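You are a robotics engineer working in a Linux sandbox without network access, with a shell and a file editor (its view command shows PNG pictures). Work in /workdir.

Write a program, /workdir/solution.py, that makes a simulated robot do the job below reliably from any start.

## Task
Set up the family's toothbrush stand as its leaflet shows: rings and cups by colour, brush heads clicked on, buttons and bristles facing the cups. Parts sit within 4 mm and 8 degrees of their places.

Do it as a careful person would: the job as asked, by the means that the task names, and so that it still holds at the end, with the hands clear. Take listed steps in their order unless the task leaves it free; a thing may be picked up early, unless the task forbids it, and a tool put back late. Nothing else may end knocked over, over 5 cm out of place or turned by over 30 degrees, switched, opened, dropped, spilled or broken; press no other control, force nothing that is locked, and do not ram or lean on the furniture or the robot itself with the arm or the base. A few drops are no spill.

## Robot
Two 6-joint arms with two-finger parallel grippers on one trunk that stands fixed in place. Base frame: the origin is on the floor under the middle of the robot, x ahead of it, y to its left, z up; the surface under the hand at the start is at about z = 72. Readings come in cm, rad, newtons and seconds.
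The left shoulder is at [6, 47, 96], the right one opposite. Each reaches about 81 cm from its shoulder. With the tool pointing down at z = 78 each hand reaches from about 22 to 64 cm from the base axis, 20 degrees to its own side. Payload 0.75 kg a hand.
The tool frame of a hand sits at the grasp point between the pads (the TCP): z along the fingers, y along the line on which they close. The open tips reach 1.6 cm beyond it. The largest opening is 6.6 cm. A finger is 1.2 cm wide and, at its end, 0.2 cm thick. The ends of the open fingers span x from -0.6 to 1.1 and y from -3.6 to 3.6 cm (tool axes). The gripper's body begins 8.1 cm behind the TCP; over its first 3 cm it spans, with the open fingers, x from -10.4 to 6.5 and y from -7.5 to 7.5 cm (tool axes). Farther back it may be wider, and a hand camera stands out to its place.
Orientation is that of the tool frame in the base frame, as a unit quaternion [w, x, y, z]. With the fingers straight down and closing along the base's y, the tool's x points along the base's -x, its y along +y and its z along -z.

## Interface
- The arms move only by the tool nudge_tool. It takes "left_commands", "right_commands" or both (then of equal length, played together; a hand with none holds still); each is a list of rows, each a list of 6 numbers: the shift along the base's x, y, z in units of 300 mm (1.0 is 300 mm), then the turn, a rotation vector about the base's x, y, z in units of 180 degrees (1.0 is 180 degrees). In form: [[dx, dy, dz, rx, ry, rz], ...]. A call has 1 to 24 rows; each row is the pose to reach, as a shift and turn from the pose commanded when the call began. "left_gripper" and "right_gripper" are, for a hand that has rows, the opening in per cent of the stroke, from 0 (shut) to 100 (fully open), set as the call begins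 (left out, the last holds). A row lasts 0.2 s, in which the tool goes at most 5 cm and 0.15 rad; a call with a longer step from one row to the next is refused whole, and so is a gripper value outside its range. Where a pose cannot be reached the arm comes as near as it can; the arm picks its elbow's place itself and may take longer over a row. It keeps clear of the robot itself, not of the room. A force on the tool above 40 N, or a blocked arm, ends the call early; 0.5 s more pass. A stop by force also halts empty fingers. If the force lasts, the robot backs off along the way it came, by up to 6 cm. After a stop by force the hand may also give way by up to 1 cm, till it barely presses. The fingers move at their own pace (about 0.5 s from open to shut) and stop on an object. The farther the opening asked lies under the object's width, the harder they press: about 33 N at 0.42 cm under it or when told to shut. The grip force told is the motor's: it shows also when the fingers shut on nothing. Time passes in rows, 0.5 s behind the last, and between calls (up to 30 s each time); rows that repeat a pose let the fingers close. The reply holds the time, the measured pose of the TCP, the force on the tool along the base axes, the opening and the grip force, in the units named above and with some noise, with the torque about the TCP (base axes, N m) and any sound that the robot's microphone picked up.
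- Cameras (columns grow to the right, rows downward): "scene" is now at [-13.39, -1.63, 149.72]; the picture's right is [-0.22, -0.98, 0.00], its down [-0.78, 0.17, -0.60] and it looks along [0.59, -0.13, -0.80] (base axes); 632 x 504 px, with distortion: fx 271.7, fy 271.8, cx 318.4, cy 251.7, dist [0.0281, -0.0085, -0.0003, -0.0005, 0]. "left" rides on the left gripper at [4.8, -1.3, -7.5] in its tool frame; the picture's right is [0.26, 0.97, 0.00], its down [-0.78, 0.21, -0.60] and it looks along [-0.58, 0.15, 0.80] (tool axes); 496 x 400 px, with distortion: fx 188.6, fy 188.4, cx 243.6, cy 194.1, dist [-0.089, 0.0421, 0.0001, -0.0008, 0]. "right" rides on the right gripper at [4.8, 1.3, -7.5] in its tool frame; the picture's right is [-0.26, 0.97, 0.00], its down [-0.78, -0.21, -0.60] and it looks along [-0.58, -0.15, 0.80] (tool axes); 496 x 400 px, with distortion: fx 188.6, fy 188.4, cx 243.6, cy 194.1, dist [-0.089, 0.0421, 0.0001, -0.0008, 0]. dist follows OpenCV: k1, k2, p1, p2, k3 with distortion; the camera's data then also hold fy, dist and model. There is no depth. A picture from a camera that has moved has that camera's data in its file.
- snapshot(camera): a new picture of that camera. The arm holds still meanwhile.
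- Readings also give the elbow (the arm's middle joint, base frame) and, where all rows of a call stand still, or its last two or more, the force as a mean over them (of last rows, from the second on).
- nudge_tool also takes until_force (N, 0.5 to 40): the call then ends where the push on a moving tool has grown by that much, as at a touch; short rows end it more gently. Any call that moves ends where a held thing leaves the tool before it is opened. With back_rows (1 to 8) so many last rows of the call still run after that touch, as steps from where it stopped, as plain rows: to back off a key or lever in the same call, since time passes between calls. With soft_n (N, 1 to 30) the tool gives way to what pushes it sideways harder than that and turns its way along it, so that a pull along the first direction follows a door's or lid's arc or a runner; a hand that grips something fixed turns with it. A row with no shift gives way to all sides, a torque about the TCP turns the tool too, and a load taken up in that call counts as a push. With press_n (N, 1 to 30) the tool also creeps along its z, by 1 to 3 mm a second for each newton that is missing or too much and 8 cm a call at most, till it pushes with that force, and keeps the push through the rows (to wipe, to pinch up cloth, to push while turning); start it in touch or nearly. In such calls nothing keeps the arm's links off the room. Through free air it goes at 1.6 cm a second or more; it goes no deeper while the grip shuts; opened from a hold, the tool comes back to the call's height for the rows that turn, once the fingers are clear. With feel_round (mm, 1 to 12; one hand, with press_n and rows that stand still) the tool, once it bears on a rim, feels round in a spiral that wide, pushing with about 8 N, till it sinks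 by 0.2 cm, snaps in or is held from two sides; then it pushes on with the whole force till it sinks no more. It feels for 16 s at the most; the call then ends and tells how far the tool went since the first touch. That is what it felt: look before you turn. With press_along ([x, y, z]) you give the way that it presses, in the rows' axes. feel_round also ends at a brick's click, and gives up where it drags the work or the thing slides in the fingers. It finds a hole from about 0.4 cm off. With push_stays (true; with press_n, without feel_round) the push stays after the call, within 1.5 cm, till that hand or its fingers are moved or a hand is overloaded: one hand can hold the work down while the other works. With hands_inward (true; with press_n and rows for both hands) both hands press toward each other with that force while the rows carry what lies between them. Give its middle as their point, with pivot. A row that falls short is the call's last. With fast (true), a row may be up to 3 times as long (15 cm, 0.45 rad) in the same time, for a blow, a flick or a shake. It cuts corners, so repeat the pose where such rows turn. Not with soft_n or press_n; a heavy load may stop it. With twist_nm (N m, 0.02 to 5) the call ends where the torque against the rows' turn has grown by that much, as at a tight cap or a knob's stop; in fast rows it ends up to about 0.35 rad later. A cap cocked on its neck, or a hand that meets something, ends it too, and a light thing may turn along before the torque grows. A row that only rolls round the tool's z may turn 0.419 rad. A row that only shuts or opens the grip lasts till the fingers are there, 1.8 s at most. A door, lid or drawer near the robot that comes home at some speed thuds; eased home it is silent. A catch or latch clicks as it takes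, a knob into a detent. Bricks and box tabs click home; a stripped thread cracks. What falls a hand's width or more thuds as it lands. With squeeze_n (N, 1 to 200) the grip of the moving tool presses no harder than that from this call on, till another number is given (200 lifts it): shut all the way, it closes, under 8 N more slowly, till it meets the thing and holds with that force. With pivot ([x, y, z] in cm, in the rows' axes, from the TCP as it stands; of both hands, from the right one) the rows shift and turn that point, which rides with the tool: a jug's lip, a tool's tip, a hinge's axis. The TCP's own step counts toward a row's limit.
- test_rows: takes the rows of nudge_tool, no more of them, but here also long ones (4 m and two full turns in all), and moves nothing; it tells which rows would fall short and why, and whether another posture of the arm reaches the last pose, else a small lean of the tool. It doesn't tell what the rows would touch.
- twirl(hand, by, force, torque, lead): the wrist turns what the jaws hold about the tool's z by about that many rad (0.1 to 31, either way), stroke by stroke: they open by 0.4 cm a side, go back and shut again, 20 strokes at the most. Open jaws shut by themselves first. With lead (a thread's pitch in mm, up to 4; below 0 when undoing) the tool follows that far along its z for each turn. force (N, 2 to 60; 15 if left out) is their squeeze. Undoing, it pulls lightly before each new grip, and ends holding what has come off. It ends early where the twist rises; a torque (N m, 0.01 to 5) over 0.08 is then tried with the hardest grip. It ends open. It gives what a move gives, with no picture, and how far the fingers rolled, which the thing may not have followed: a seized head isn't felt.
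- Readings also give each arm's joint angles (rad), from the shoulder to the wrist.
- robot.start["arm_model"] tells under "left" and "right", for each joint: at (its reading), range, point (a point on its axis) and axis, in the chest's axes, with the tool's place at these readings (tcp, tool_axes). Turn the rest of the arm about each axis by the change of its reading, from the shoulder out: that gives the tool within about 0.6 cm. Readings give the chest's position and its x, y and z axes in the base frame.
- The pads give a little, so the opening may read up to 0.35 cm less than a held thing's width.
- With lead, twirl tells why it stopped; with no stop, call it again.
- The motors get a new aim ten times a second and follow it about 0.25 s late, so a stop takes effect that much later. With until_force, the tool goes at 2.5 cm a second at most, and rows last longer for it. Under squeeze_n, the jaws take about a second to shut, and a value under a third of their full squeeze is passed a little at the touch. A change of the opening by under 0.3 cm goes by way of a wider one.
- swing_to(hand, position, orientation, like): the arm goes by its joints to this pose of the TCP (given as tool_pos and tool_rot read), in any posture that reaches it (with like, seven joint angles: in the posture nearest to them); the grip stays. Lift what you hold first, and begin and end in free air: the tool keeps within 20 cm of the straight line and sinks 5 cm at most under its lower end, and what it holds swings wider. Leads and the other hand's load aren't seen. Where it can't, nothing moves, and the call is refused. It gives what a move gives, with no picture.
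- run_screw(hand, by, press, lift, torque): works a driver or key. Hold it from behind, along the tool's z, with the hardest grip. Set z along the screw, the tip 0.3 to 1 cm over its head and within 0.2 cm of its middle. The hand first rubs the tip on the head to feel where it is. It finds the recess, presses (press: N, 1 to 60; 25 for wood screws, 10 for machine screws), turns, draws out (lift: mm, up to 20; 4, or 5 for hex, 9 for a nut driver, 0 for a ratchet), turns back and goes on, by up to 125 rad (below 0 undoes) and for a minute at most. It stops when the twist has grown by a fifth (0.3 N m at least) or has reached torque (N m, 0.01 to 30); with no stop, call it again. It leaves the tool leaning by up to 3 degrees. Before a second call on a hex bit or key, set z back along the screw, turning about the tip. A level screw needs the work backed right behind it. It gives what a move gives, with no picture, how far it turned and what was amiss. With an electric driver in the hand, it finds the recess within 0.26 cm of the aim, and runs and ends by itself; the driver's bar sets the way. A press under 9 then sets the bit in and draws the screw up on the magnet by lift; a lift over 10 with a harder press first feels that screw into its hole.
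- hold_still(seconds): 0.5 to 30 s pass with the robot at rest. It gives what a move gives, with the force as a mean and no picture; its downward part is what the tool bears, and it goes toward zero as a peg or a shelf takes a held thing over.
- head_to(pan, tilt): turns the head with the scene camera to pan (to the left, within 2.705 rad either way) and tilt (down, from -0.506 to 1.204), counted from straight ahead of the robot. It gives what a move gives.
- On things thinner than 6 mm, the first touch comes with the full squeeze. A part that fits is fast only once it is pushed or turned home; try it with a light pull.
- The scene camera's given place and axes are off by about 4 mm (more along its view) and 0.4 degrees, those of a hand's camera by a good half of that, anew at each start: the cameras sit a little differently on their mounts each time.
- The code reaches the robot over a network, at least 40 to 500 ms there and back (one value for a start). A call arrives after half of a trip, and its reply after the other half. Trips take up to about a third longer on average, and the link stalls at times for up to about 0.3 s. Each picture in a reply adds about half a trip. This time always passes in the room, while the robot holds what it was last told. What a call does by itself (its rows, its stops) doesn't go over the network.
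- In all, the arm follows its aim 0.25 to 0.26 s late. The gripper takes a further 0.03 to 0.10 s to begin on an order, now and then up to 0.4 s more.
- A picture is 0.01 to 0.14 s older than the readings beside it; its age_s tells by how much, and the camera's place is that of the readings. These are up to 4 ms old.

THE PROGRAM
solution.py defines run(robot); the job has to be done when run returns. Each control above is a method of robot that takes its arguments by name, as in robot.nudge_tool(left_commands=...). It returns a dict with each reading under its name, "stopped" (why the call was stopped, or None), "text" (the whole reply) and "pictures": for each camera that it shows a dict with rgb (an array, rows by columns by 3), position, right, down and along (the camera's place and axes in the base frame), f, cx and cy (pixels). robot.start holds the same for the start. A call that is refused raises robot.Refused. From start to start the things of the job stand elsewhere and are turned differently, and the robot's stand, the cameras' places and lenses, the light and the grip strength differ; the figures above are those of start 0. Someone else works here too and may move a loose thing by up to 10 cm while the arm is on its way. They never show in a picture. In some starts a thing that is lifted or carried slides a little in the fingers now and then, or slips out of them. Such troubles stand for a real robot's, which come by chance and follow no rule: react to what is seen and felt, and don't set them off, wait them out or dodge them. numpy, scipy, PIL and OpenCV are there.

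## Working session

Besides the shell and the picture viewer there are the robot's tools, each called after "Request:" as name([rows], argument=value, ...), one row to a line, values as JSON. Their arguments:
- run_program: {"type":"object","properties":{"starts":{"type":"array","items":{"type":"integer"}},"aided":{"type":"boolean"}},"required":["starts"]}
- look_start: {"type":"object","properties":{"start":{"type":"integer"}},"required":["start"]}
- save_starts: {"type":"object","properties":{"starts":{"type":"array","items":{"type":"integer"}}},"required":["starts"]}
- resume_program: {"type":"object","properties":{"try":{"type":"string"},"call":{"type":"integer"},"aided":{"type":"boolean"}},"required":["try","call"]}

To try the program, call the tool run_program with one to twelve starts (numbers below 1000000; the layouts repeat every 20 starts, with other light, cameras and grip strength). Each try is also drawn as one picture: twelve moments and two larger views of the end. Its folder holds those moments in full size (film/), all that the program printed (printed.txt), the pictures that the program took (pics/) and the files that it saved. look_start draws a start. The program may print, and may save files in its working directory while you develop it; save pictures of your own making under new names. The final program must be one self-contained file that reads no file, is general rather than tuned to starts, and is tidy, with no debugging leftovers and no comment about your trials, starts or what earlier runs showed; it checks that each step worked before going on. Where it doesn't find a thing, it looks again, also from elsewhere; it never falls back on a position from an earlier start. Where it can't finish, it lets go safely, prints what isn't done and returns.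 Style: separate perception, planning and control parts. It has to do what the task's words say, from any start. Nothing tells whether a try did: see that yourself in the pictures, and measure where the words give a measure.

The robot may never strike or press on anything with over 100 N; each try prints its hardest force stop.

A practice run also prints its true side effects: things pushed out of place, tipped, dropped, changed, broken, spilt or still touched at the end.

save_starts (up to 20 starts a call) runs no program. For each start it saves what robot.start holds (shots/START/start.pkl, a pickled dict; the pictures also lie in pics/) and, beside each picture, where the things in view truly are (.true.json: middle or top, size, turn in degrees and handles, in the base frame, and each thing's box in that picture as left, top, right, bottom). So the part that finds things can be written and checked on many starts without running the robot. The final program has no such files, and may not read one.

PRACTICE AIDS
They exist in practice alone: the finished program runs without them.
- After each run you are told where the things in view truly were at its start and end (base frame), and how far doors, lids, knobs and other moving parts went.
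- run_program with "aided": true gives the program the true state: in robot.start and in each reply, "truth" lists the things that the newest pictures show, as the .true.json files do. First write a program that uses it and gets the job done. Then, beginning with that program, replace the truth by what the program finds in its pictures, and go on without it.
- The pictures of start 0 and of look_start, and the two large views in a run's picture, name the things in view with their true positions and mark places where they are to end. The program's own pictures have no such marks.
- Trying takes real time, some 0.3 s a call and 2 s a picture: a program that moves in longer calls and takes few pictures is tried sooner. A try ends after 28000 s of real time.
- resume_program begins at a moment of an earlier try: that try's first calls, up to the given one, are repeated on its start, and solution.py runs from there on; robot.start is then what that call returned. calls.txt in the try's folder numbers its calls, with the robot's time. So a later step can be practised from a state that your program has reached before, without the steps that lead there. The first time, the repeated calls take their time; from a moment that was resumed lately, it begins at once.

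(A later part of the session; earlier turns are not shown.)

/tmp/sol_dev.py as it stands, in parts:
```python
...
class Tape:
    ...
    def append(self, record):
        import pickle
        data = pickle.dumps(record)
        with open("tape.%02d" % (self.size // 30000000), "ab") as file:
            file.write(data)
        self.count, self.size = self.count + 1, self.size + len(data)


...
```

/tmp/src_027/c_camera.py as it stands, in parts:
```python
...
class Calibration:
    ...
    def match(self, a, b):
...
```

Request:
run_program(starts=[241,244,246,247,248,249,251,253,254,256,258,259], aided=false)

```text
start 241: the program ran to its end; ended at 1921 s after 936 calls; force stops 0; side effects: none; picture: runs/030_start241/film.png
truly, at the start (base frame, cm): toothbrush handle middle [57.5, 22.0, 80.1], turned -65.0 degrees; blue name ring middle [34.4, -4.9, 73.3], turned -125.0 degrees; blue rinsing cup middle [42.5, -23.5, 76.8], turned -90.0 degrees; toothbrush handle middle [57.5, -20.5, 80.1], turned -130.0 degrees; pink name ring middle [29.7, 8.5, 73.3], turned -126.0 degrees; pink rinsing cup middle [30.4, 22.8, 76.8], turned -71.0 degrees; toothbrush handle middle [52.0, 27.2, 80.1], turned -105.0 degrees; green name ring middle [28.8, -9.5, 73.3], turned -170.0 degrees; green rinsing cup middle [44.9, 25.0, 76.8], turned -26.0 degrees; toothbrush handle middle [52.0, -25.2, 80.1], turned -35.0 degrees; yellow name ring middle [34.0, 3.2, 73.3], turned -37.0 degrees; yellow rinsing cup middle [31.3, -20.0, 76.8], turned 98.0 degrees; orange toothpaste tube middle [47.9, -33.9, 78.3], turned 92.0 degrees; brush head middle [38.3, 11.6, 76.7], turned -120.0 degrees; brush head middle [38.3, 4.4, 76.7], turned -70.0 degrees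; brush head middle [38.4, -2.7, 76.7], turned -40.0 degrees
truly, at the end (base frame, cm): toothbrush handle middle [57.1, 13.3, 80.7], turned -87.0 degrees; blue name ring middle [57.1, 13.2, 85.7], turned -113.0 degrees; blue rinsing cup middle [50.9, 13.2, 77.4], turned -88.0 degrees; toothbrush handle middle [57.1, -11.2, 80.7], turned -88.0 degrees; pink name ring middle [57.2, 6.2, 85.7], turned -72.0 degrees; pink rinsing cup middle [50.8, 6.2, 77.4], turned 68.0 degrees; toothbrush handle middle [57.1, 6.2, 80.7], turned -90.0 degrees; green name ring middle [57.1, -4.1, 85.7], turned -52.0 degrees; green rinsing cup middle [51.0, -4.3, 77.4], turned 45.0 degrees; toothbrush handle middle [57.1, -4.2, 80.7], turned -90.0 degrees; yellow name ring middle [57.1, -11.2, 85.7], turned -39.0 degrees; yellow rinsing cup middle [51.0, -11.2, 77.4], turned -122.0 degrees; orange toothpaste tube middle [57.1, 1.0, 79.8], turned -88.0 degrees; brush head middle [56.9, 13.3, 90.0], turned -93.0 degrees; brush head middle [56.9, 6.2, 90.0], turned -87.0 degrees; brush head middle [56.9, -11.3, 90.0], turned -86.0 degrees
The stand is set up.

start 244: the program ran to its end; ended at 1979 s after 976 calls; force stops 0; side effects: none; picture: runs/030_start244/film.png
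truly, at the start (base frame, cm): toothbrush handle middle [57.5, 22.0, 80.1], turned -65.0 degrees; blue name ring middle [28.9, -3.1, 73.3], turned -145.0 degrees; blue rinsing cup middle [41.5, -27.4, 76.8], turned 15.0 degrees; toothbrush handle middle [57.5, -20.5, 80.1], turned -130.0 degrees; pink name ring middle [27.0, 14.8, 72.9], turned 61.0 degrees; pink rinsing cup middle [31.3, 26.1, 76.8], turned -42.0 degrees; toothbrush handle middle [52.0, 27.2, 80.1], turned -105.0 degrees; green name ring middle [27.5, -10.6, 73.1], turned 26.0 degrees; green rinsing cup middle [42.8, 29.3, 76.8], turned 13.0 degrees; toothbrush handle middle [52.0, -25.2, 80.1], turned -35.0 degrees; yellow name ring middle [28.6, 5.8, 73.3], turned -89.0 degrees; yellow rinsing cup middle [33.0, -16.5, 76.8], turned -90.0 degrees; orange toothpaste tube middle [40.6, -17.4, 79.2], turned -149.0 degrees; brush head middle [38.3, 11.6, 76.7], turned -120.0 degrees; brush head middle [38.3, 4.4, 76.7], turned -70.0 degrees; brush head middle [38.4, -2.7, 76.7], turned -40.0 degrees
truly, at the end (base frame, cm): toothbrush handle middle [57.0, 13.3, 80.7], turned -88.0 degrees; blue name ring middle [57.0, 13.3, 85.7], turned -71.0 degrees; blue rinsing cup middle [51.0, 13.3, 77.4], turned 37.0 degrees; toothbrush handle middle [57.0, -11.3, 80.7], turned -88.0 degrees; pink name ring middle [57.1, 6.3, 85.7], turned -147.0 degrees; pink rinsing cup middle [50.9, 6.1, 77.4], turned -111.0 degrees; toothbrush handle middle [57.1, 6.2, 80.7], turned -85.0 degrees; green name ring middle [57.0, -4.2, 85.7], turned -160.0 degrees; green rinsing cup middle [50.9, -4.2, 77.4], turned 103.0 degrees; toothbrush handle middle [57.0, -4.2, 80.7], turned -90.0 degrees; yellow name ring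 middle [57.0, -11.3, 85.7], turned -150.0 degrees; yellow rinsing cup middle [50.9, -11.3, 77.4], turned 40.0 degrees; orange toothpaste tube middle [57.1, 0.9, 79.8], turned 91.0 degrees; brush head middle [56.8, 13.3, 90.0], turned -94.0 degrees; brush head middle [56.7, -4.2, 90.0], turned -90.0 degrees; brush head middle [56.7, -11.3, 90.0], turned -88.0 degrees
The stand is set up.

start 246: the program ran to its end; ended at 1599 s after 900 calls; force stops 0; side effects: none; picture: runs/030_start246/film.png
truly, at the start (base frame, cm): toothbrush handle middle [57.5, 32.0, 80.1], turned -65.0 degrees; blue name ring middle [26.4, 5.2, 72.4], turned 82.0 degrees; blue rinsing cup middle [47.4, -25.3, 75.9], turned 143.0 degrees; toothbrush handle middle [57.5, -10.5, 80.1], turned -130.0 degrees; pink name ring middle [26.6, 16.2, 72.4], turned -123.0 degrees; pink rinsing cup middle [32.3, 30.6, 76.8], turned 66.0 degrees; toothbrush handle middle [52.0, 37.2, 80.1], turned -105.0 degrees; green name ring middle [33.1, 1.8, 73.3], turned -134.0 degrees; green rinsing cup middle [44.7, 33.6, 76.8], turned 28.0 degrees; toothbrush handle middle [52.0, -15.2, 80.1], turned -35.0 degrees; yellow name ring middle [34.3, 14.2, 73.3], turned -3.0 degrees; yellow rinsing cup middle [30.6, -5.0, 76.8], turned 17.0 degrees; orange toothpaste tube middle [43.2, -6.0, 79.2], turned 92.0 degrees; brush head middle [38.3, 21.6, 76.7], turned -120.0 degrees; brush head middle [38.3, 14.4, 76.7], turned -70.0 degrees; brush head middle [38.4, 7.3, 76.7], turned -40.0 degrees
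truly, at the end (base frame, cm): toothbrush handle middle [57.1, 23.3, 80.7], turned -92.0 degrees; blue name ring middle [57.1, 23.2, 85.7], turned -139.0 degrees; blue rinsing cup middle [50.9, 23.2, 77.4], turned 144.0 degrees; toothbrush handle middle [57.1, -1.3, 80.7], turned -92.0 degrees; pink name ring middle [57.1, 16.1, 85.7], turned 26.0 degrees; pink rinsing cup middle [50.8, 16.2, 77.4], turned -154.0 degrees; toothbrush handle middle [57.1, 16.2, 80.7], turned -90.0 degrees; green name ring middle [57.1, 6.0, 85.7], turned -143.0 degrees; green rinsing cup middle [51.0, 5.8, 77.4], turned 137.0 degrees; toothbrush handle middle [57.1, 5.9, 80.7], turned -87.0 degrees; yellow name ring middle [57.1, -1.3, 85.7], turned -41.0 degrees; yellow rinsing cup middle [50.8, -1.2, 77.4], turned 97.0 degrees; orange toothpaste tube middle [57.1, 11.0, 79.8], turned 90.0 degrees; brush head middle [56.9, 23.3, 90.0], turned -88.0 degrees; brush head middle [56.8, -1.3, 90.0], turned -91.0 degrees; brush head middle [56.9, 5.9, 90.0], turned -85.0 degrees
The stand is set up.

start 247: the program ran to its end; ended at 1904 s after 998 calls; force stops 0; side effects: none; picture: runs/030_start247/film.png
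truly, at the start (base frame, cm): toothbrush handle middle [62.5, 27.0, 80.1], turned -65.0 degrees; blue name ring middle [31.4, 5.3, 72.4], turned -58.0 degrees; blue rinsing cup middle [50.5, -20.2, 76.8], turned 174.0 degrees; toothbrush handle middle [62.5, -15.5, 80.1], turned -130.0 degrees; pink name ring middle [39.1, 13.4, 73.3], turned 38.0 degrees; pink rinsing cup middle [37.5, 23.5, 76.8], turned -90.0 degrees; toothbrush handle middle [57.0, 32.2, 80.1], turned -105.0 degrees; green name ring middle [30.9, -7.6, 72.4], turned -65.0 degrees; green rinsing cup middle [45.8, 25.1, 76.8], turned -163.0 degrees; toothbrush handle middle [57.0, -20.2, 80.1], turned -35.0 degrees; yellow name ring middle [36.5, 9.0, 73.3], turned -90.0 degrees; yellow rinsing cup middle [33.4, -17.8, 76.8], turned 90.0 degrees; orange toothpaste tube middle [41.8, -20.8, 79.2], turned 135.0 degrees; brush head middle [43.3, 16.6, 76.7], turned -120.0 degrees; brush head middle [43.3, 9.4, 76.7], turned -70.0 degrees; brush head middle [43.4, 2.3, 76.7], turned -40.0 degrees
truly, at the end (base frame, cm): toothbrush handle middle [62.1, 18.4, 80.7], turned -91.0 degrees; blue name ring middle [62.1, 18.3, 85.7], turned -91.0 degrees; blue rinsing cup middle [56.0, 18.3, 77.4], turned -145.0 degrees; toothbrush handle middle [62.2, -6.3, 80.7], turned -92.0 degrees; pink name ring middle [62.1, 11.2, 85.7], turned -22.0 degrees; pink rinsing cup middle [55.9, 11.3, 77.4], turned -179.0 degrees; toothbrush handle middle [62.1, 11.2, 80.7], turned -90.0 degrees; green name ring middle [62.1, 0.8, 85.7], turned -70.0 degrees; green rinsing cup middle [55.8, 0.7, 77.4], turned 87.0 degrees; toothbrush handle middle [62.1, 0.8, 80.7], turned -87.0 degrees; yellow name ring middle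 [62.2, -6.3, 85.7], turned -68.0 degrees; yellow rinsing cup middle [56.0, -6.2, 77.4], turned 10.0 degrees; orange toothpaste tube middle [62.1, 6.0, 79.8], turned 89.0 degrees; brush head middle [61.9, 18.4, 90.0], turned -91.0 degrees; brush head middle [61.8, 11.2, 90.0], turned -90.0 degrees; brush head middle [61.8, 0.8, 90.0], turned -89.0 degrees
Setback: the yellow ring isn't seen where it was.
The stand is set up.

start 248: the program ran to its end; ended at 2159 s after 1048 calls; force stops 0; side effects: none; picture: runs/030_start248/film.png
truly, at the start (base frame, cm): toothbrush handle middle [62.5, 27.0, 80.1], turned -65.0 degrees; blue name ring middle [32.3, -0.9, 73.0], turned 22.0 degrees; blue rinsing cup middle [52.8, -30.7, 75.9], turned 6.0 degrees; toothbrush handle middle [62.5, -15.5, 80.1], turned -130.0 degrees; pink name ring middle [32.1, 13.7, 72.9], turned -98.0 degrees; pink rinsing cup middle [34.6, 22.4, 76.8], turned -7.0 degrees; toothbrush handle middle [57.0, 32.2, 80.1], turned -105.0 degrees; green name ring middle [36.5, -3.0, 73.3], turned -90.0 degrees; green rinsing cup middle [43.7, 26.8, 76.8], turned -42.0 degrees; toothbrush handle middle [57.0, -20.2, 80.1], turned -35.0 degrees; yellow name ring middle [39.4, 7.7, 73.3], turned -110.0 degrees; yellow rinsing cup middle [38.0, -11.5, 76.8], turned -90.0 degrees; orange toothpaste tube middle [45.2, -9.7, 79.2], turned -60.0 degrees; brush head middle [43.3, 16.6, 76.7], turned -120.0 degrees; brush head middle [43.3, 9.4, 76.7], turned -70.0 degrees; brush head middle [43.4, 2.3, 76.7], turned -40.0 degrees
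truly, at the end (base frame, cm): toothbrush handle middle [62.1, 18.4, 80.7], turned -89.0 degrees; blue name ring middle [62.1, 18.4, 85.7], turned 131.0 degrees; blue rinsing cup middle [55.9, 18.2, 77.4], turned -113.0 degrees; toothbrush handle middle [62.0, -6.2, 80.7], turned -89.0 degrees; pink name ring middle [62.0, 11.1, 85.7], turned 63.0 degrees; pink rinsing cup middle [55.9, 11.2, 77.4], turned -98.0 degrees; toothbrush handle middle [62.0, 11.2, 80.7], turned -89.0 degrees; green name ring middle [62.1, 0.9, 85.7], turned -60.0 degrees; green rinsing cup middle [55.7, 0.8, 77.4], turned 37.0 degrees; toothbrush handle middle [62.1, 0.9, 80.7], turned -89.0 degrees; yellow name ring middle [62.0, -6.2, 85.7], turned -114.0 degrees; yellow rinsing cup middle [55.7, -6.2, 77.4], turned 9.0 degrees; orange toothpaste tube middle [62.0, 6.0, 79.8], turned -89.0 degrees; brush head middle [61.8, -6.2, 90.0], turned -87.0 degrees; brush head middle [61.8, 11.2, 90.0], turned -87.0 degrees; brush head middle [61.8, 0.9, 90.0], turned -90.0 degrees
Setback: the orange tube wasn't gripped.
The stand is set up.

start 249: the program ran to its end; ended at 1811 s after 1038 calls; force stops 0; side effects: none; picture: runs/030_start249/film.png
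truly, at the start (base frame, cm): toothbrush handle middle [62.5, 17.0, 80.1], turned -65.0 degrees; blue name ring middle [36.5, -7.0, 73.3], turned -90.0 degrees; blue rinsing cup middle [49.9, -28.9, 76.8], turned 74.0 degrees; toothbrush handle middle [62.5, -25.5, 80.1], turned -130.0 degrees; pink name ring middle [32.0, 3.5, 72.9], turned 166.0 degrees; pink rinsing cup middle [35.3, 14.3, 76.8], turned 75.0 degrees; toothbrush handle middle [57.0, 22.2, 80.1], turned -105.0 degrees; green name ring middle [36.5, -13.0, 73.3], turned -90.0 degrees; green rinsing cup middle [40.8, 24.3, 76.8], turned -88.0 degrees; toothbrush handle middle [57.0, -30.2, 80.1], turned -35.0 degrees; yellow name ring middle [32.5, -2.8, 73.0], turned 156.0 degrees; yellow rinsing cup middle [35.5, -19.4, 76.8], turned -175.0 degrees; orange toothpaste tube middle [34.3, -31.1, 79.2], turned -17.0 degrees; brush head middle [43.3, 6.6, 76.7], turned -120.0 degrees; brush head middle [43.3, -0.6, 76.7], turned -70.0 degrees; brush head middle [43.4, -7.7, 76.7], turned -40.0 degrees
truly, at the end (base frame, cm): toothbrush handle middle [61.9, 8.3, 80.7], turned -93.0 degrees; blue name ring middle [61.9, 8.3, 85.7], turned -104.0 degrees; blue rinsing cup middle [55.7, 8.2, 77.4], turned -55.0 degrees; toothbrush handle middle [61.8, -16.3, 80.7], turned -91.0 degrees; pink name ring middle [61.9, 1.2, 85.7], turned -39.0 degrees; pink rinsing cup middle [55.6, 1.2, 77.4], turned 16.0 degrees; toothbrush handle middle [61.9, 1.2, 80.7], turned -88.0 degrees; green name ring middle [62.0, -9.2, 85.7], turned -46.0 degrees; green rinsing cup middle [55.5, -9.2, 77.4], turned 31.0 degrees; toothbrush handle middle [61.9, -9.2, 80.7], turned -87.0 degrees; yellow name ring middle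 [61.8, -16.3, 85.7], turned 33.0 degrees; yellow rinsing cup middle [55.6, -16.3, 77.4], turned 107.0 degrees; orange toothpaste tube middle [61.9, -4.1, 79.8], turned -92.0 degrees; brush head middle [61.7, -9.2, 90.0], turned -91.0 degrees; brush head middle [61.7, 1.2, 90.0], turned -91.0 degrees; brush head middle [61.7, 8.3, 90.0], turned -85.0 degrees
The stand is set up.

start 251: the program ran to its end; ended at 1683 s after 933 calls; force stops 0; side effects: none; picture: runs/030_start251/film.png
truly, at the start (base frame, cm): toothbrush handle middle [57.5, 32.0, 80.1], turned -65.0 degrees; blue name ring middle [34.1, 6.7, 73.3], turned -26.0 degrees; blue rinsing cup middle [45.3, -24.9, 74.6], turned 158.0 degrees; toothbrush handle middle [57.5, -10.5, 80.1], turned -130.0 degrees; pink name ring middle [28.1, 20.7, 73.3], turned 52.0 degrees; pink rinsing cup middle [28.7, 28.9, 76.8], turned 143.0 degrees; toothbrush handle middle [52.0, 37.2, 80.1], turned -105.0 degrees; green name ring middle [34.0, 1.3, 73.3], turned 163.0 degrees; green rinsing cup middle [39.9, 34.1, 76.8], turned 5.0 degrees; toothbrush handle middle [52.0, -15.2, 80.1], turned -35.0 degrees; yellow name ring middle [26.8, 9.0, 72.4], turned 128.0 degrees; yellow rinsing cup middle [31.7, -9.3, 76.8], turned 1.0 degrees; orange toothpaste tube middle [37.5, -28.7, 78.3], turned 159.0 degrees; brush head middle [38.3, 21.6, 76.7], turned -120.0 degrees; brush head middle [38.3, 14.4, 76.7], turned -70.0 degrees; brush head middle [38.4, 7.3, 76.7], turned -40.0 degrees
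truly, at the end (base frame, cm): toothbrush handle middle [57.0, 23.3, 80.7], turned -91.0 degrees; blue name ring middle [57.0, 23.4, 85.7], turned -47.0 degrees; blue rinsing cup middle [50.9, 23.3, 77.4], turned 162.0 degrees; toothbrush handle middle [57.0, -1.2, 80.7], turned -92.0 degrees; pink name ring middle [57.0, 16.2, 85.7], turned -56.0 degrees; pink rinsing cup middle [50.8, 16.3, 77.4], turned -97.0 degrees; toothbrush handle middle [57.0, 16.2, 80.7], turned -90.0 degrees; green name ring middle [57.0, 6.0, 85.7], turned 139.0 degrees; green rinsing cup middle [50.7, 6.0, 77.4], turned 124.0 degrees; toothbrush handle middle [57.0, 5.9, 80.7], turned -90.0 degrees; yellow name ring middle [57.0, -1.2, 85.7], turned -13.0 degrees; yellow rinsing cup middle [50.7, -1.2, 77.4], turned -69.0 degrees; orange toothpaste tube middle [57.1, 11.0, 79.8], turned -90.0 degrees; brush head middle [56.8, 23.3, 90.0], turned -91.0 degrees; brush head middle [56.8, 16.2, 90.0], turned -87.0 degrees; brush head middle [56.8, -1.2, 90.0], turned -91.0 degrees
The stand is set up.

start 253: the program ran to its end; ended at 1917 s after 1015 calls; force stops 0; side effects: none; picture: runs/030_start253/film.png
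truly, at the start (base frame, cm): toothbrush handle middle [57.5, 32.0, 80.1], turned -65.0 degrees; blue name ring middle [32.3, 2.6, 73.3], turned 87.0 degrees; blue rinsing cup middle [44.2, -24.6, 74.6], turned -174.0 degrees; toothbrush handle middle [57.5, -10.5, 80.1], turned -130.0 degrees; pink name ring middle [28.6, 19.8, 73.3], turned 163.0 degrees; pink rinsing cup middle [30.8, 28.8, 76.8], turned -79.0 degrees; toothbrush handle middle [52.0, 37.2, 80.1], turned -105.0 degrees; green name ring middle [26.8, -2.3, 72.4], turned 11.0 degrees; green rinsing cup middle [43.9, 38.5, 76.8], turned -125.0 degrees; toothbrush handle middle [52.0, -15.2, 80.1], turned -35.0 degrees; yellow name ring middle [31.5, 14.0, 73.3], turned -90.0 degrees; yellow rinsing cup middle [33.0, -6.5, 76.8], turned -90.0 degrees; orange toothpaste tube middle [35.9, -14.3, 79.2], turned 108.0 degrees; brush head middle [38.3, 21.6, 76.7], turned -120.0 degrees; brush head middle [38.3, 14.4, 76.7], turned -70.0 degrees; brush head middle [38.4, 7.3, 76.7], turned -40.0 degrees
truly, at the end (base frame, cm): toothbrush handle middle [57.1, 23.4, 80.7], turned -89.0 degrees; blue name ring middle [57.0, 23.4, 85.7], turned 97.0 degrees; blue rinsing cup middle [50.9, 23.2, 77.4], turned 2.0 degrees; toothbrush handle middle [57.1, -1.2, 80.7], turned -92.0 degrees; pink name ring middle [57.1, 16.1, 85.7], turned 44.0 degrees; pink rinsing cup middle [51.0, 16.3, 77.4], turned 60.0 degrees; toothbrush handle middle [57.1, 16.2, 80.7], turned -91.0 degrees; green name ring middle [57.1, 5.9, 85.7], turned -176.0 degrees; green rinsing cup middle [50.9, 5.9, 77.4], turned -4.0 degrees; toothbrush handle middle [57.1, 5.9, 80.7], turned -89.0 degrees; yellow name ring middle [57.1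, -1.3, 85.7], turned 160.0 degrees; yellow rinsing cup middle [50.8, -1.3, 77.4], turned -150.0 degrees; orange toothpaste tube middle [57.2, 11.0, 79.8], turned -91.0 degrees; brush head middle [56.8, 23.4, 90.0], turned -88.0 degrees; brush head middle [56.9, -1.2, 90.0], turned -91.0 degrees; brush head middle [56.9, 5.9, 90.0], turned -85.0 degrees
Setback: the arm was stopped: stopped in row 15 (right hand): the held thing left the tool; the commanded pose is now the measured one.
The stand is set up.

start 254: the program ran to its end; ended at 2105 s after 922 calls; force stops 0; side effects: none; picture: runs/030_start254/film.png
truly, at the start (base frame, cm): toothbrush handle middle [57.5, 27.0, 80.1], turned -65.0 degrees; blue name ring middle [25.8, 5.9, 72.4], turned 81.0 degrees; blue rinsing cup middle [41.5, -15.5, 76.8], turned 125.0 degrees; toothbrush handle middle [57.5, -15.5, 80.1], turned -130.0 degrees; pink name ring middle [26.4, 17.3, 72.4], turned -145.0 degrees; pink rinsing cup middle [32.5, 23.5, 76.8], turned -90.0 degrees; toothbrush handle middle [52.0, 32.2, 80.1], turned -105.0 degrees; green name ring middle [34.7, -2.2, 73.3], turned 174.0 degrees; green rinsing cup middle [42.0, 27.9, 76.8], turned -33.0 degrees; toothbrush handle middle [52.0, -20.2, 80.1], turned -35.0 degrees; yellow name ring middle [33.2, 10.8, 73.3], turned -177.0 degrees; yellow rinsing cup middle [32.7, -9.4, 76.8], turned 175.0 degrees; orange toothpaste tube middle [71.5, -19.8, 73.0], turned 89.0 degrees; brush head middle [38.3, 16.6, 76.7], turned -120.0 degrees; brush head middle [38.3, 9.4, 76.7], turned -70.0 degrees; brush head middle [38.4, 2.3, 76.7], turned -40.0 degrees
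truly, at the end (base frame, cm): toothbrush handle middle [57.1, 18.2, 80.7], turned -90.0 degrees; blue name ring middle [57.1, 18.2, 85.7], turned -172.0 degrees; blue rinsing cup middle [50.7, 18.4, 77.4], turned 125.0 degrees; toothbrush handle middle [57.0, -6.3, 80.7], turned -91.0 degrees; pink name ring middle [56.9, 11.2, 85.7], turned 34.0 degrees; pink rinsing cup middle [50.7, 11.2, 77.4], turned -160.0 degrees; toothbrush handle middle [57.0, 11.2, 80.7], turned -89.0 degrees; green name ring middle [57.1, 0.8, 85.7], turned 148.0 degrees; green rinsing cup middle [50.9, 0.8, 77.4], turned 88.0 degrees; toothbrush handle middle [57.0, 0.8, 80.7], turned -90.0 degrees; yellow name ring middle [56.9, -6.3, 85.7], turned -176.0 degrees; yellow rinsing cup middle [50.7, -6.2, 77.4], turned 106.0 degrees; orange toothpaste tube middle [57.0, 6.0, 79.8], turned 89.0 degrees; brush head middle [56.8, 18.2, 90.0], turned -87.0 degrees; brush head middle [56.7, -6.3, 90.0], turned -91.0 degrees; brush head middle [56.8, 11.2, 90.0], turned -90.0 degrees
Setback: the orange tube has moved.
The stand is set up.

start 256: the program ran to its end; ended at 1763 s after 1014 calls; force stops 0; side effects: none; picture: runs/030_start256/film.png
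truly, at the start (base frame, cm): toothbrush handle middle [57.5, 22.0, 80.1], turned -65.0 degrees; blue name ring middle [28.7, -3.8, 73.3], turned -164.0 degrees; blue rinsing cup middle [44.5, -20.7, 76.8], turned 9.0 degrees; toothbrush handle middle [57.5, -20.5, 80.1], turned -130.0 degrees; pink name ring middle [33.7, 8.0, 73.3], turned -18.0 degrees; pink rinsing cup middle [30.6, 22.2, 76.8], turned 51.0 degrees; toothbrush handle middle [52.0, 27.2, 80.1], turned -105.0 degrees; green name ring middle [31.5, -8.0, 73.3], turned -90.0 degrees; green rinsing cup middle [41.5, 25.5, 76.8], turned -90.0 degrees; toothbrush handle middle [52.0, -25.2, 80.1], turned -35.0 degrees; yellow name ring middle [28.5, 6.0, 73.3], turned -1.0 degrees; yellow rinsing cup middle [28.8, -14.7, 76.8], turned -154.0 degrees; orange toothpaste tube middle [34.8, -39.5, 78.3], turned -139.0 degrees; brush head middle [38.3, 11.6, 76.7], turned -120.0 degrees; brush head middle [38.3, 4.4, 76.7], turned -70.0 degrees; brush head middle [38.4, -2.7, 76.7], turned -40.0 degrees
truly, at the end (base frame, cm): toothbrush handle middle [57.1, 13.3, 80.7], turned -91.0 degrees; blue name ring middle [57.1, 13.3, 85.7], turned -96.0 degrees; blue rinsing cup middle [51.0, 13.2, 77.4], turned 177.0 degrees; toothbrush handle middle [57.1, -11.2, 80.7], turned -89.0 degrees; pink name ring middle [57.0, 6.3, 85.7], turned -68.0 degrees; pink rinsing cup middle [50.8, 6.2, 77.4], turned -8.0 degrees; toothbrush handle middle [57.1, 6.2, 80.7], turned -90.0 degrees; green name ring middle [57.2, -4.1, 85.7], turned -1.0 degrees; green rinsing cup middle [50.9, -4.1, 77.4], turned 150.0 degrees; toothbrush handle middle [57.1, -4.2, 80.7], turned -97.0 degrees; yellow name ring middle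 [57.2, -11.2, 85.7], turned -71.0 degrees; yellow rinsing cup middle [51.0, -11.3, 77.4], turned 106.0 degrees; orange toothpaste tube middle [57.1, 1.1, 79.8], turned 89.0 degrees; brush head middle [56.9, 13.3, 90.0], turned -90.0 degrees; brush head middle [56.9, -4.2, 90.0], turned -84.0 degrees; brush head middle [56.9, 6.2, 90.0], turned -87.0 degrees
Setback: the blue cup isn't where it was.
The stand is set up.

start 258: the program ran to its end; ended at 2196 s after 990 calls; force stops 0; side effects: none; picture: runs/030_start258/film.png
truly, at the start (base frame, cm): toothbrush handle middle [57.5, 22.0, 80.1], turned -65.0 degrees; blue name ring middle [33.1, -3.6, 73.3], turned -76.0 degrees; blue rinsing cup middle [45.0, -26.4, 76.8], turned 157.0 degrees; toothbrush handle middle [57.5, -20.5, 80.1], turned -130.0 degrees; pink name ring middle [25.9, 7.8, 72.4], turned 163.0 degrees; pink rinsing cup middle [34.3, 20.8, 76.8], turned 87.0 degrees; toothbrush handle middle [52.0, 27.2, 80.1], turned -105.0 degrees; green name ring middle [27.5, -10.2, 73.1], turned -24.0 degrees; green rinsing cup middle [44.1, 29.4, 76.8], turned 41.0 degrees; toothbrush handle middle [52.0, -25.2, 80.1], turned -35.0 degrees; yellow name ring middle [26.5, 3.1, 72.4], turned 123.0 degrees; yellow rinsing cup middle [33.0, -16.5, 76.8], turned -90.0 degrees; orange toothpaste tube middle [30.4, -33.9, 78.3], turned -9.0 degrees; brush head middle [38.3, 11.6, 76.7], turned -120.0 degrees; brush head middle [38.3, 4.4, 76.7], turned -70.0 degrees; brush head middle [38.4, -2.7, 76.7], turned -40.0 degrees
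truly, at the end (base frame, cm): toothbrush handle middle [57.0, 13.3, 80.7], turned -90.0 degrees; blue name ring middle [57.0, 13.3, 85.7], turned -76.0 degrees; blue rinsing cup middle [50.8, 13.3, 77.4], turned 131.0 degrees; toothbrush handle middle [56.9, -11.2, 80.7], turned -93.0 degrees; pink name ring middle [57.0, 6.1, 85.7], turned -111.0 degrees; pink rinsing cup middle [50.7, 6.3, 77.4], turned 7.0 degrees; toothbrush handle middle [57.0, 6.2, 80.7], turned -89.0 degrees; green name ring middle [57.0, -4.2, 85.7], turned 158.0 degrees; green rinsing cup middle [50.7, -4.2, 77.4], turned 111.0 degrees; toothbrush handle middle [57.0, -4.2, 80.7], turned -92.0 degrees; yellow name ring middle [56.9, -11.3, 85.7], turned -28.0 degrees; yellow rinsing cup middle [50.7, -11.2, 77.4], turned 177.0 degrees; orange toothpaste tube middle [57.0, 1.1, 79.8], turned 90.0 degrees; brush head middle [56.8, 13.3, 90.0], turned -89.0 degrees; brush head middle [56.8, -4.2, 90.0], turned -91.0 degrees; brush head middle [56.7, -11.2, 90.0], turned -94.0 degrees
Setback: the yellow ring wasn't gripped.
The stand is set up.

start 259: the program ran to its end; ended at 1753 s after 970 calls; force stops 0; side effects: none; picture: runs/030_start259/film.png
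truly, at the start (base frame, cm): toothbrush handle middle [57.5, 27.0, 80.1], turned -65.0 degrees; blue name ring middle [31.5, 3.0, 73.3], turned -90.0 degrees; blue rinsing cup middle [49.2, -27.9, 75.9], turned 178.0 degrees; toothbrush handle middle [57.5, -15.5, 80.1], turned -130.0 degrees; pink name ring middle [31.7, 12.7, 73.3], turned 9.0 degrees; pink rinsing cup middle [33.3, 28.2, 76.8], turned 119.0 degrees; toothbrush handle middle [52.0, 32.2, 80.1], turned -105.0 degrees; green name ring middle [33.6, -3.9, 73.3], turned 58.0 degrees; green rinsing cup middle [41.5, 30.5, 76.8], turned -90.0 degrees; toothbrush handle middle [52.0, -20.2, 80.1], turned -35.0 degrees; yellow name ring middle [27.6, 7.2, 73.1], turned 111.0 degrees; yellow rinsing cup middle [33.0, -11.5, 76.8], turned -90.0 degrees; orange toothpaste tube middle [33.7, -28.6, 78.3], turned -33.0 degrees; brush head middle [38.3, 16.6, 76.7], turned -120.0 degrees; brush head middle [38.3, 9.4, 76.7], turned -70.0 degrees; brush head middle [38.4, 2.3, 76.7], turned -40.0 degrees
truly, at the end (base frame, cm): toothbrush handle middle [57.0, 18.3, 80.7], turned -91.0 degrees; blue name ring middle [57.0, 18.2, 85.7], turned -108.0 degrees; blue rinsing cup middle [51.0, 18.2, 77.4], turned 18.0 degrees; toothbrush handle middle [57.1, -6.3, 80.7], turned -91.0 degrees; pink name ring middle [57.0, 11.1, 85.7], turned -71.0 degrees; pink rinsing cup middle [50.9, 11.2, 77.4], turned 49.0 degrees; toothbrush handle middle [57.1, 11.1, 80.7], turned -91.0 degrees; green name ring middle [57.0, 0.9, 85.7], turned 49.0 degrees; green rinsing cup middle [50.9, 0.8, 77.4], turned -170.0 degrees; toothbrush handle middle [57.1, 0.9, 80.7], turned -89.0 degrees; yellow name ring middle [57.2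, -6.3, 85.7], turned -84.0 degrees; yellow rinsing cup middle [50.9, -6.2, 77.4], turned 10.0 degrees; orange toothpaste tube middle [57.1, 5.9, 79.8], turned -93.0 degrees; brush head middle [56.8, 18.3, 90.0], turned -89.0 degrees; brush head middle [56.8, 0.9, 90.0], turned -88.0 degrees; brush head middle [56.8, 11.1, 90.0], turned -90.0 degrees
Setback: the green cup isn't where it was.
The stand is set up.
```

```bash
cd /workdir; cmp solution.py runs/030_start241/solution.py && echo "solution.py is the one that ran"; export OMP_NUM_THREADS=1 OPENBLAS_NUM_THREADS=1; python3 dev/heads.py 030 241:57,-4.2 244:57,6.2 246:57,16.2 247:62,-6.3 248:62,18.4 249:62,-16.3 251:57,5.9 253:57,16.2 254:57,0.8 256:57,-11.2 258:57,6.2 259:57,-6.3; grep -n -i "left the tool\|thud\|stopped" runs/030_*/calls.txt | cut -c1-220 | head; head -3 runs/030_start253/calls.txt | cut -c1-200; cat dev/sheet.py; cat dev/surveys.py; python3 dev/surveys.py runs/030_start247 runs/030_start248 runs/030_start253 runs/030_start256 runs/030_start258 runs/030_start259
```

```text
solution.py is the one that ran
1 0.8 s swing_to
2 1.7 s swing_to
3 1.8 s snapshot
import sys,glob,cv2,numpy as np,re
run,a,b,out=sys.argv[1],int(sys.argv[2]),int(sys.argv[3]),sys.argv[4]
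cams=sys.argv[5].split(',') if len(sys.argv)>5 else ['left','right','scene']
w=int(sys.argv[6]) if len(sys.argv)>6 else 330
fs=sorted([(int(re.match(r'\d+',f.split('/')[-1]).group()),f) for f in glob.glob(run+'/pics/*.png')])
ims=[]
for n,f in fs:
    if a<=n<=b and any(c in f.split('/')[-1] for c in cams):
        im=cv2.resize(cv2.imread(f),(w,int(w*.806)),interpolation=cv2.INTER_AREA);cv2.putText(im,f.split('/')[-1][:-4],(4,16),0,.55,(0,255,255),2);ims.append(im)
k=1320//w
while len(ims)%k:ims.append(ims[0]*0)
cv2.imwrite(out,np.vstack([np.hstack(ims[i:i+k]) for i in range(0,len(ims),k)]));print(len(ims))
import sys,glob,re
for run in sys.argv[1:]:
    fs=sorted((int(re.match(r'\d+',f.split('/')[-1]).group()),f.split('_')[-1][0]) for f in glob.glob(run+'/pics/*.png'))
    s=''.join(c for n,c in fs)
    print(run,[fs[m.start()][0] for m in re.finditer('(lr){11}s',s)],fs[-1][0])
runs/030_start247 [3, 435] 1048
runs/030_start248 [3, 799] 1105
runs/030_start253 [3, 926] 1067
runs/030_start256 [3, 926] 1064
runs/030_start258 [3, 436] 1045
runs/030_start259 [3, 840] 1022
```

View /tmp/a.png

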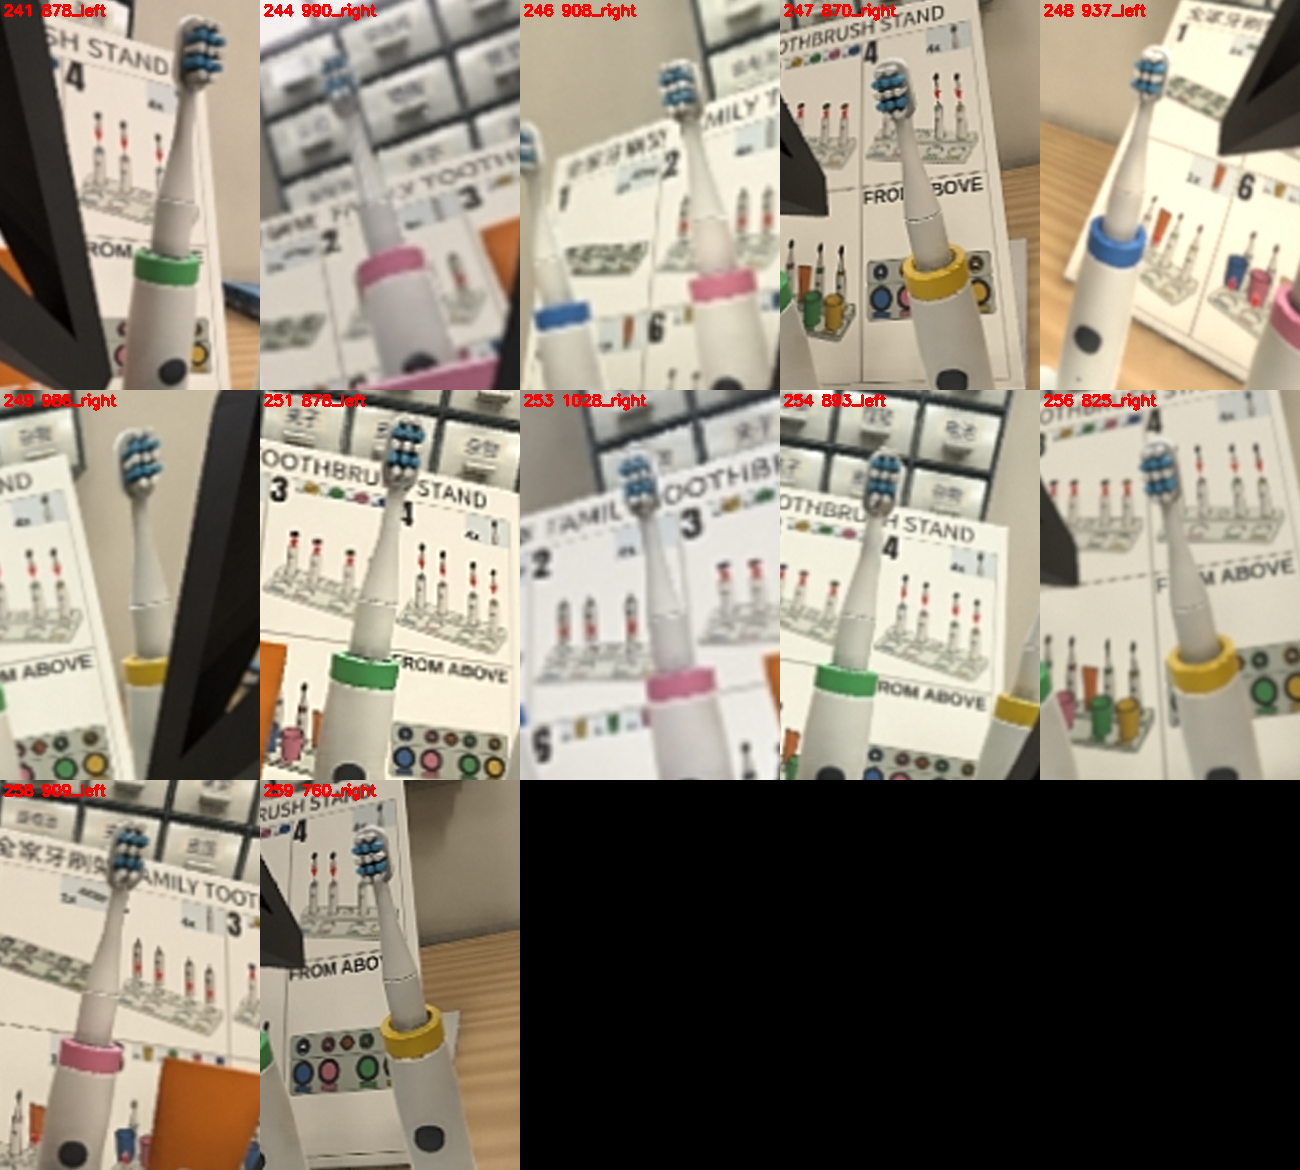

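View /workdir/runs/030_start253/film.png

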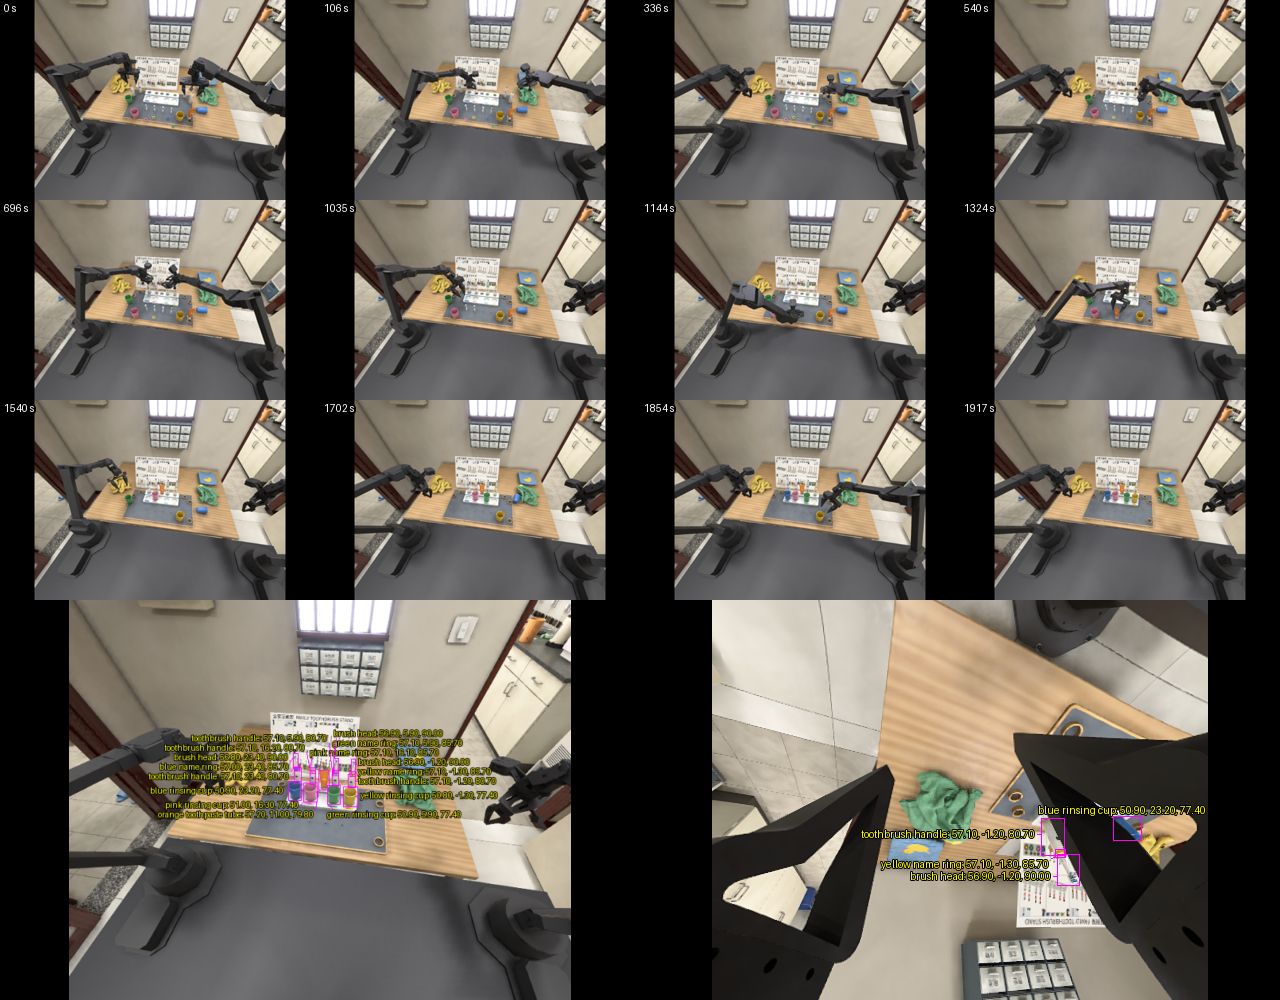

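```bash
cd /workdir; export OMP_NUM_THREADS=1; python3 - <<'E'
import glob,re,cv2,numpy as np
def pics(run):return sorted((int(re.match(r'\d+',f.split('/')[-1]).group()),f) for f in glob.glob(run+'/pics/*.png'))
rows=[]
for s,n in ((253,926),(256,926),(259,840),(247,435),(248,799),(258,436)):
    P=pics(f'runs/030_start{s}');before=[p for p in P if p[0]<n]
    scenes=[p for p in before if 'scene' in p[1]];hands=[p for p in before if 'scene' not in p[1]];after=[p for p in P if p[0]>n and 'scene' in p[1]][0]
    row=[]
    for k,f in [scenes[-3]]+hands[-3:]+[after]:
        im=cv2.imread(f)
        if 'scene' in f:im=im[150:350,190:470]
        im=cv2.resize(im,(300,230),interpolation=cv2.INTER_AREA);cv2.putText(im,f'{s} '+f.split('/')[-1][:-4],(4,16),0,.55,(0,0,255),2);row.append(im)
    rows.append(np.hstack(row))
cv2.imwrite('/tmp/b.png',np.vstack(rows))
E
```

```text
(no output)
```

View /tmp/b.png

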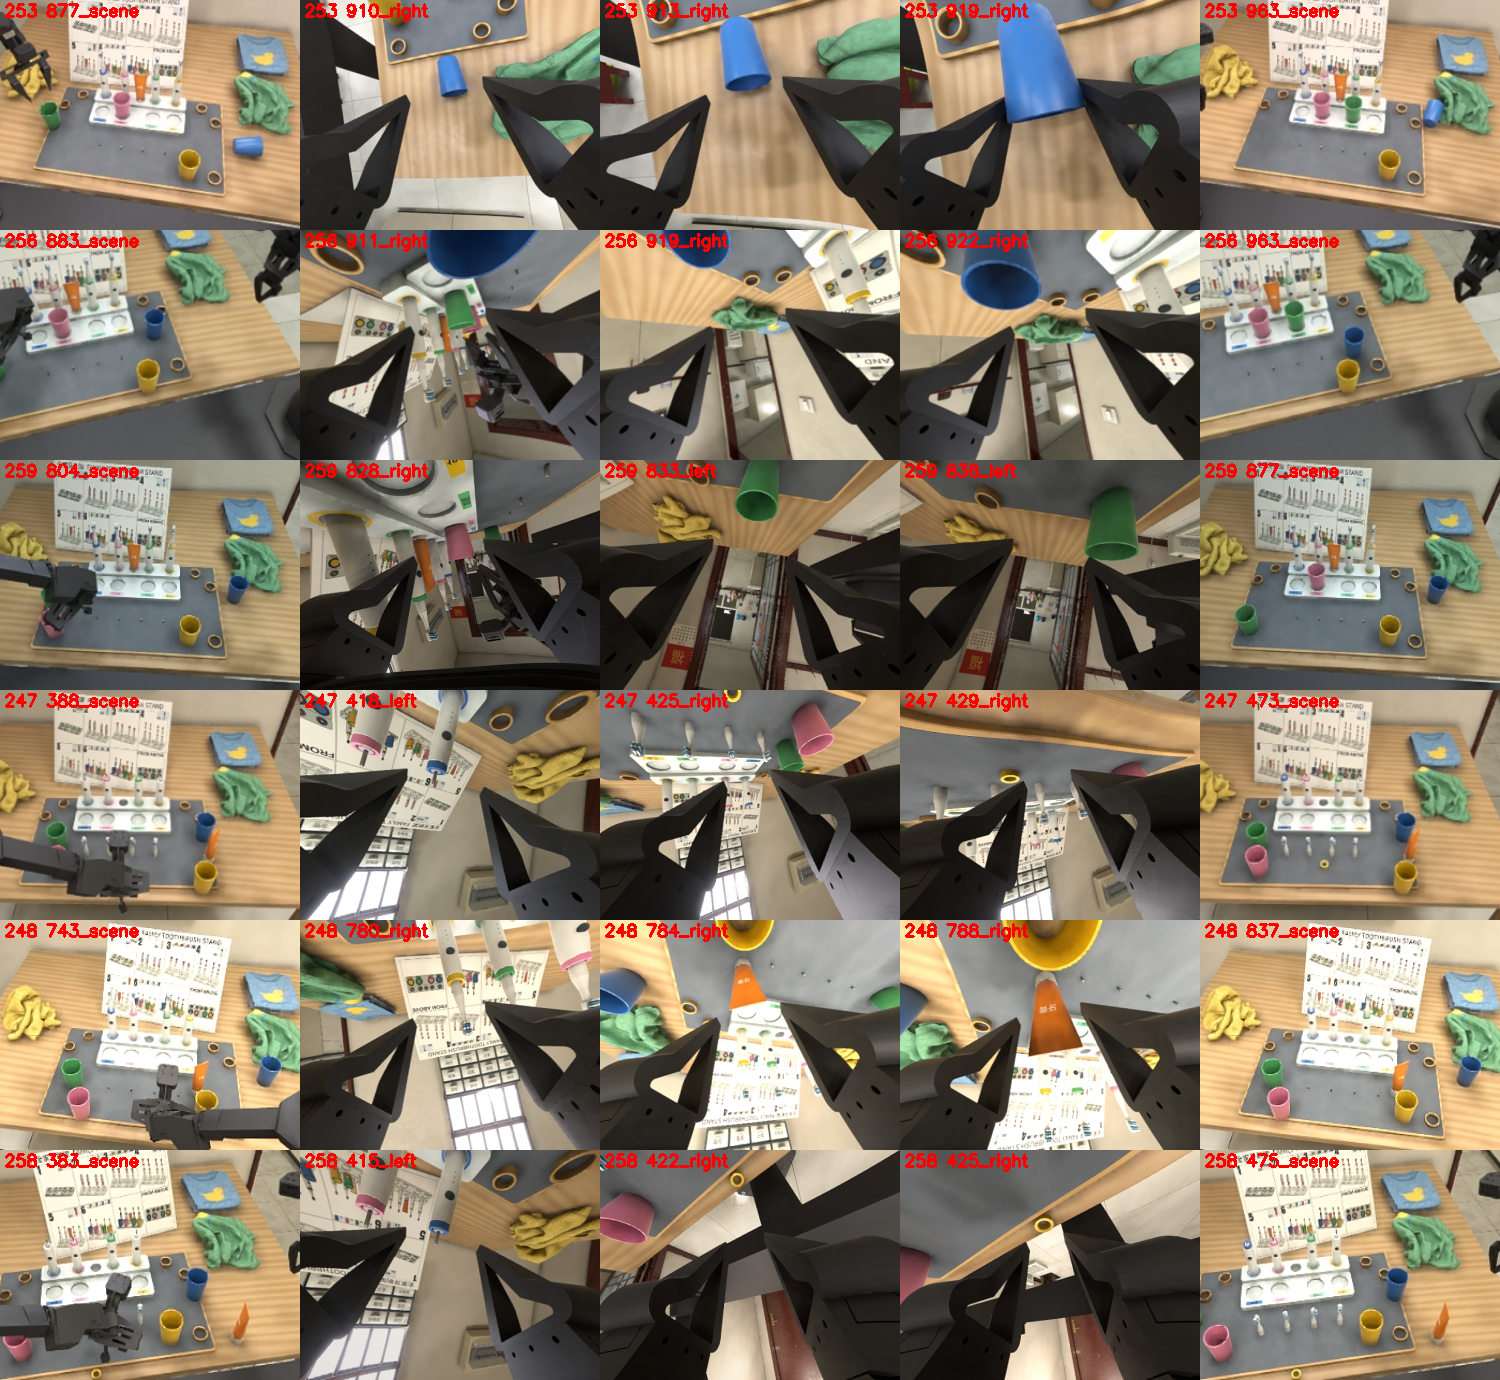

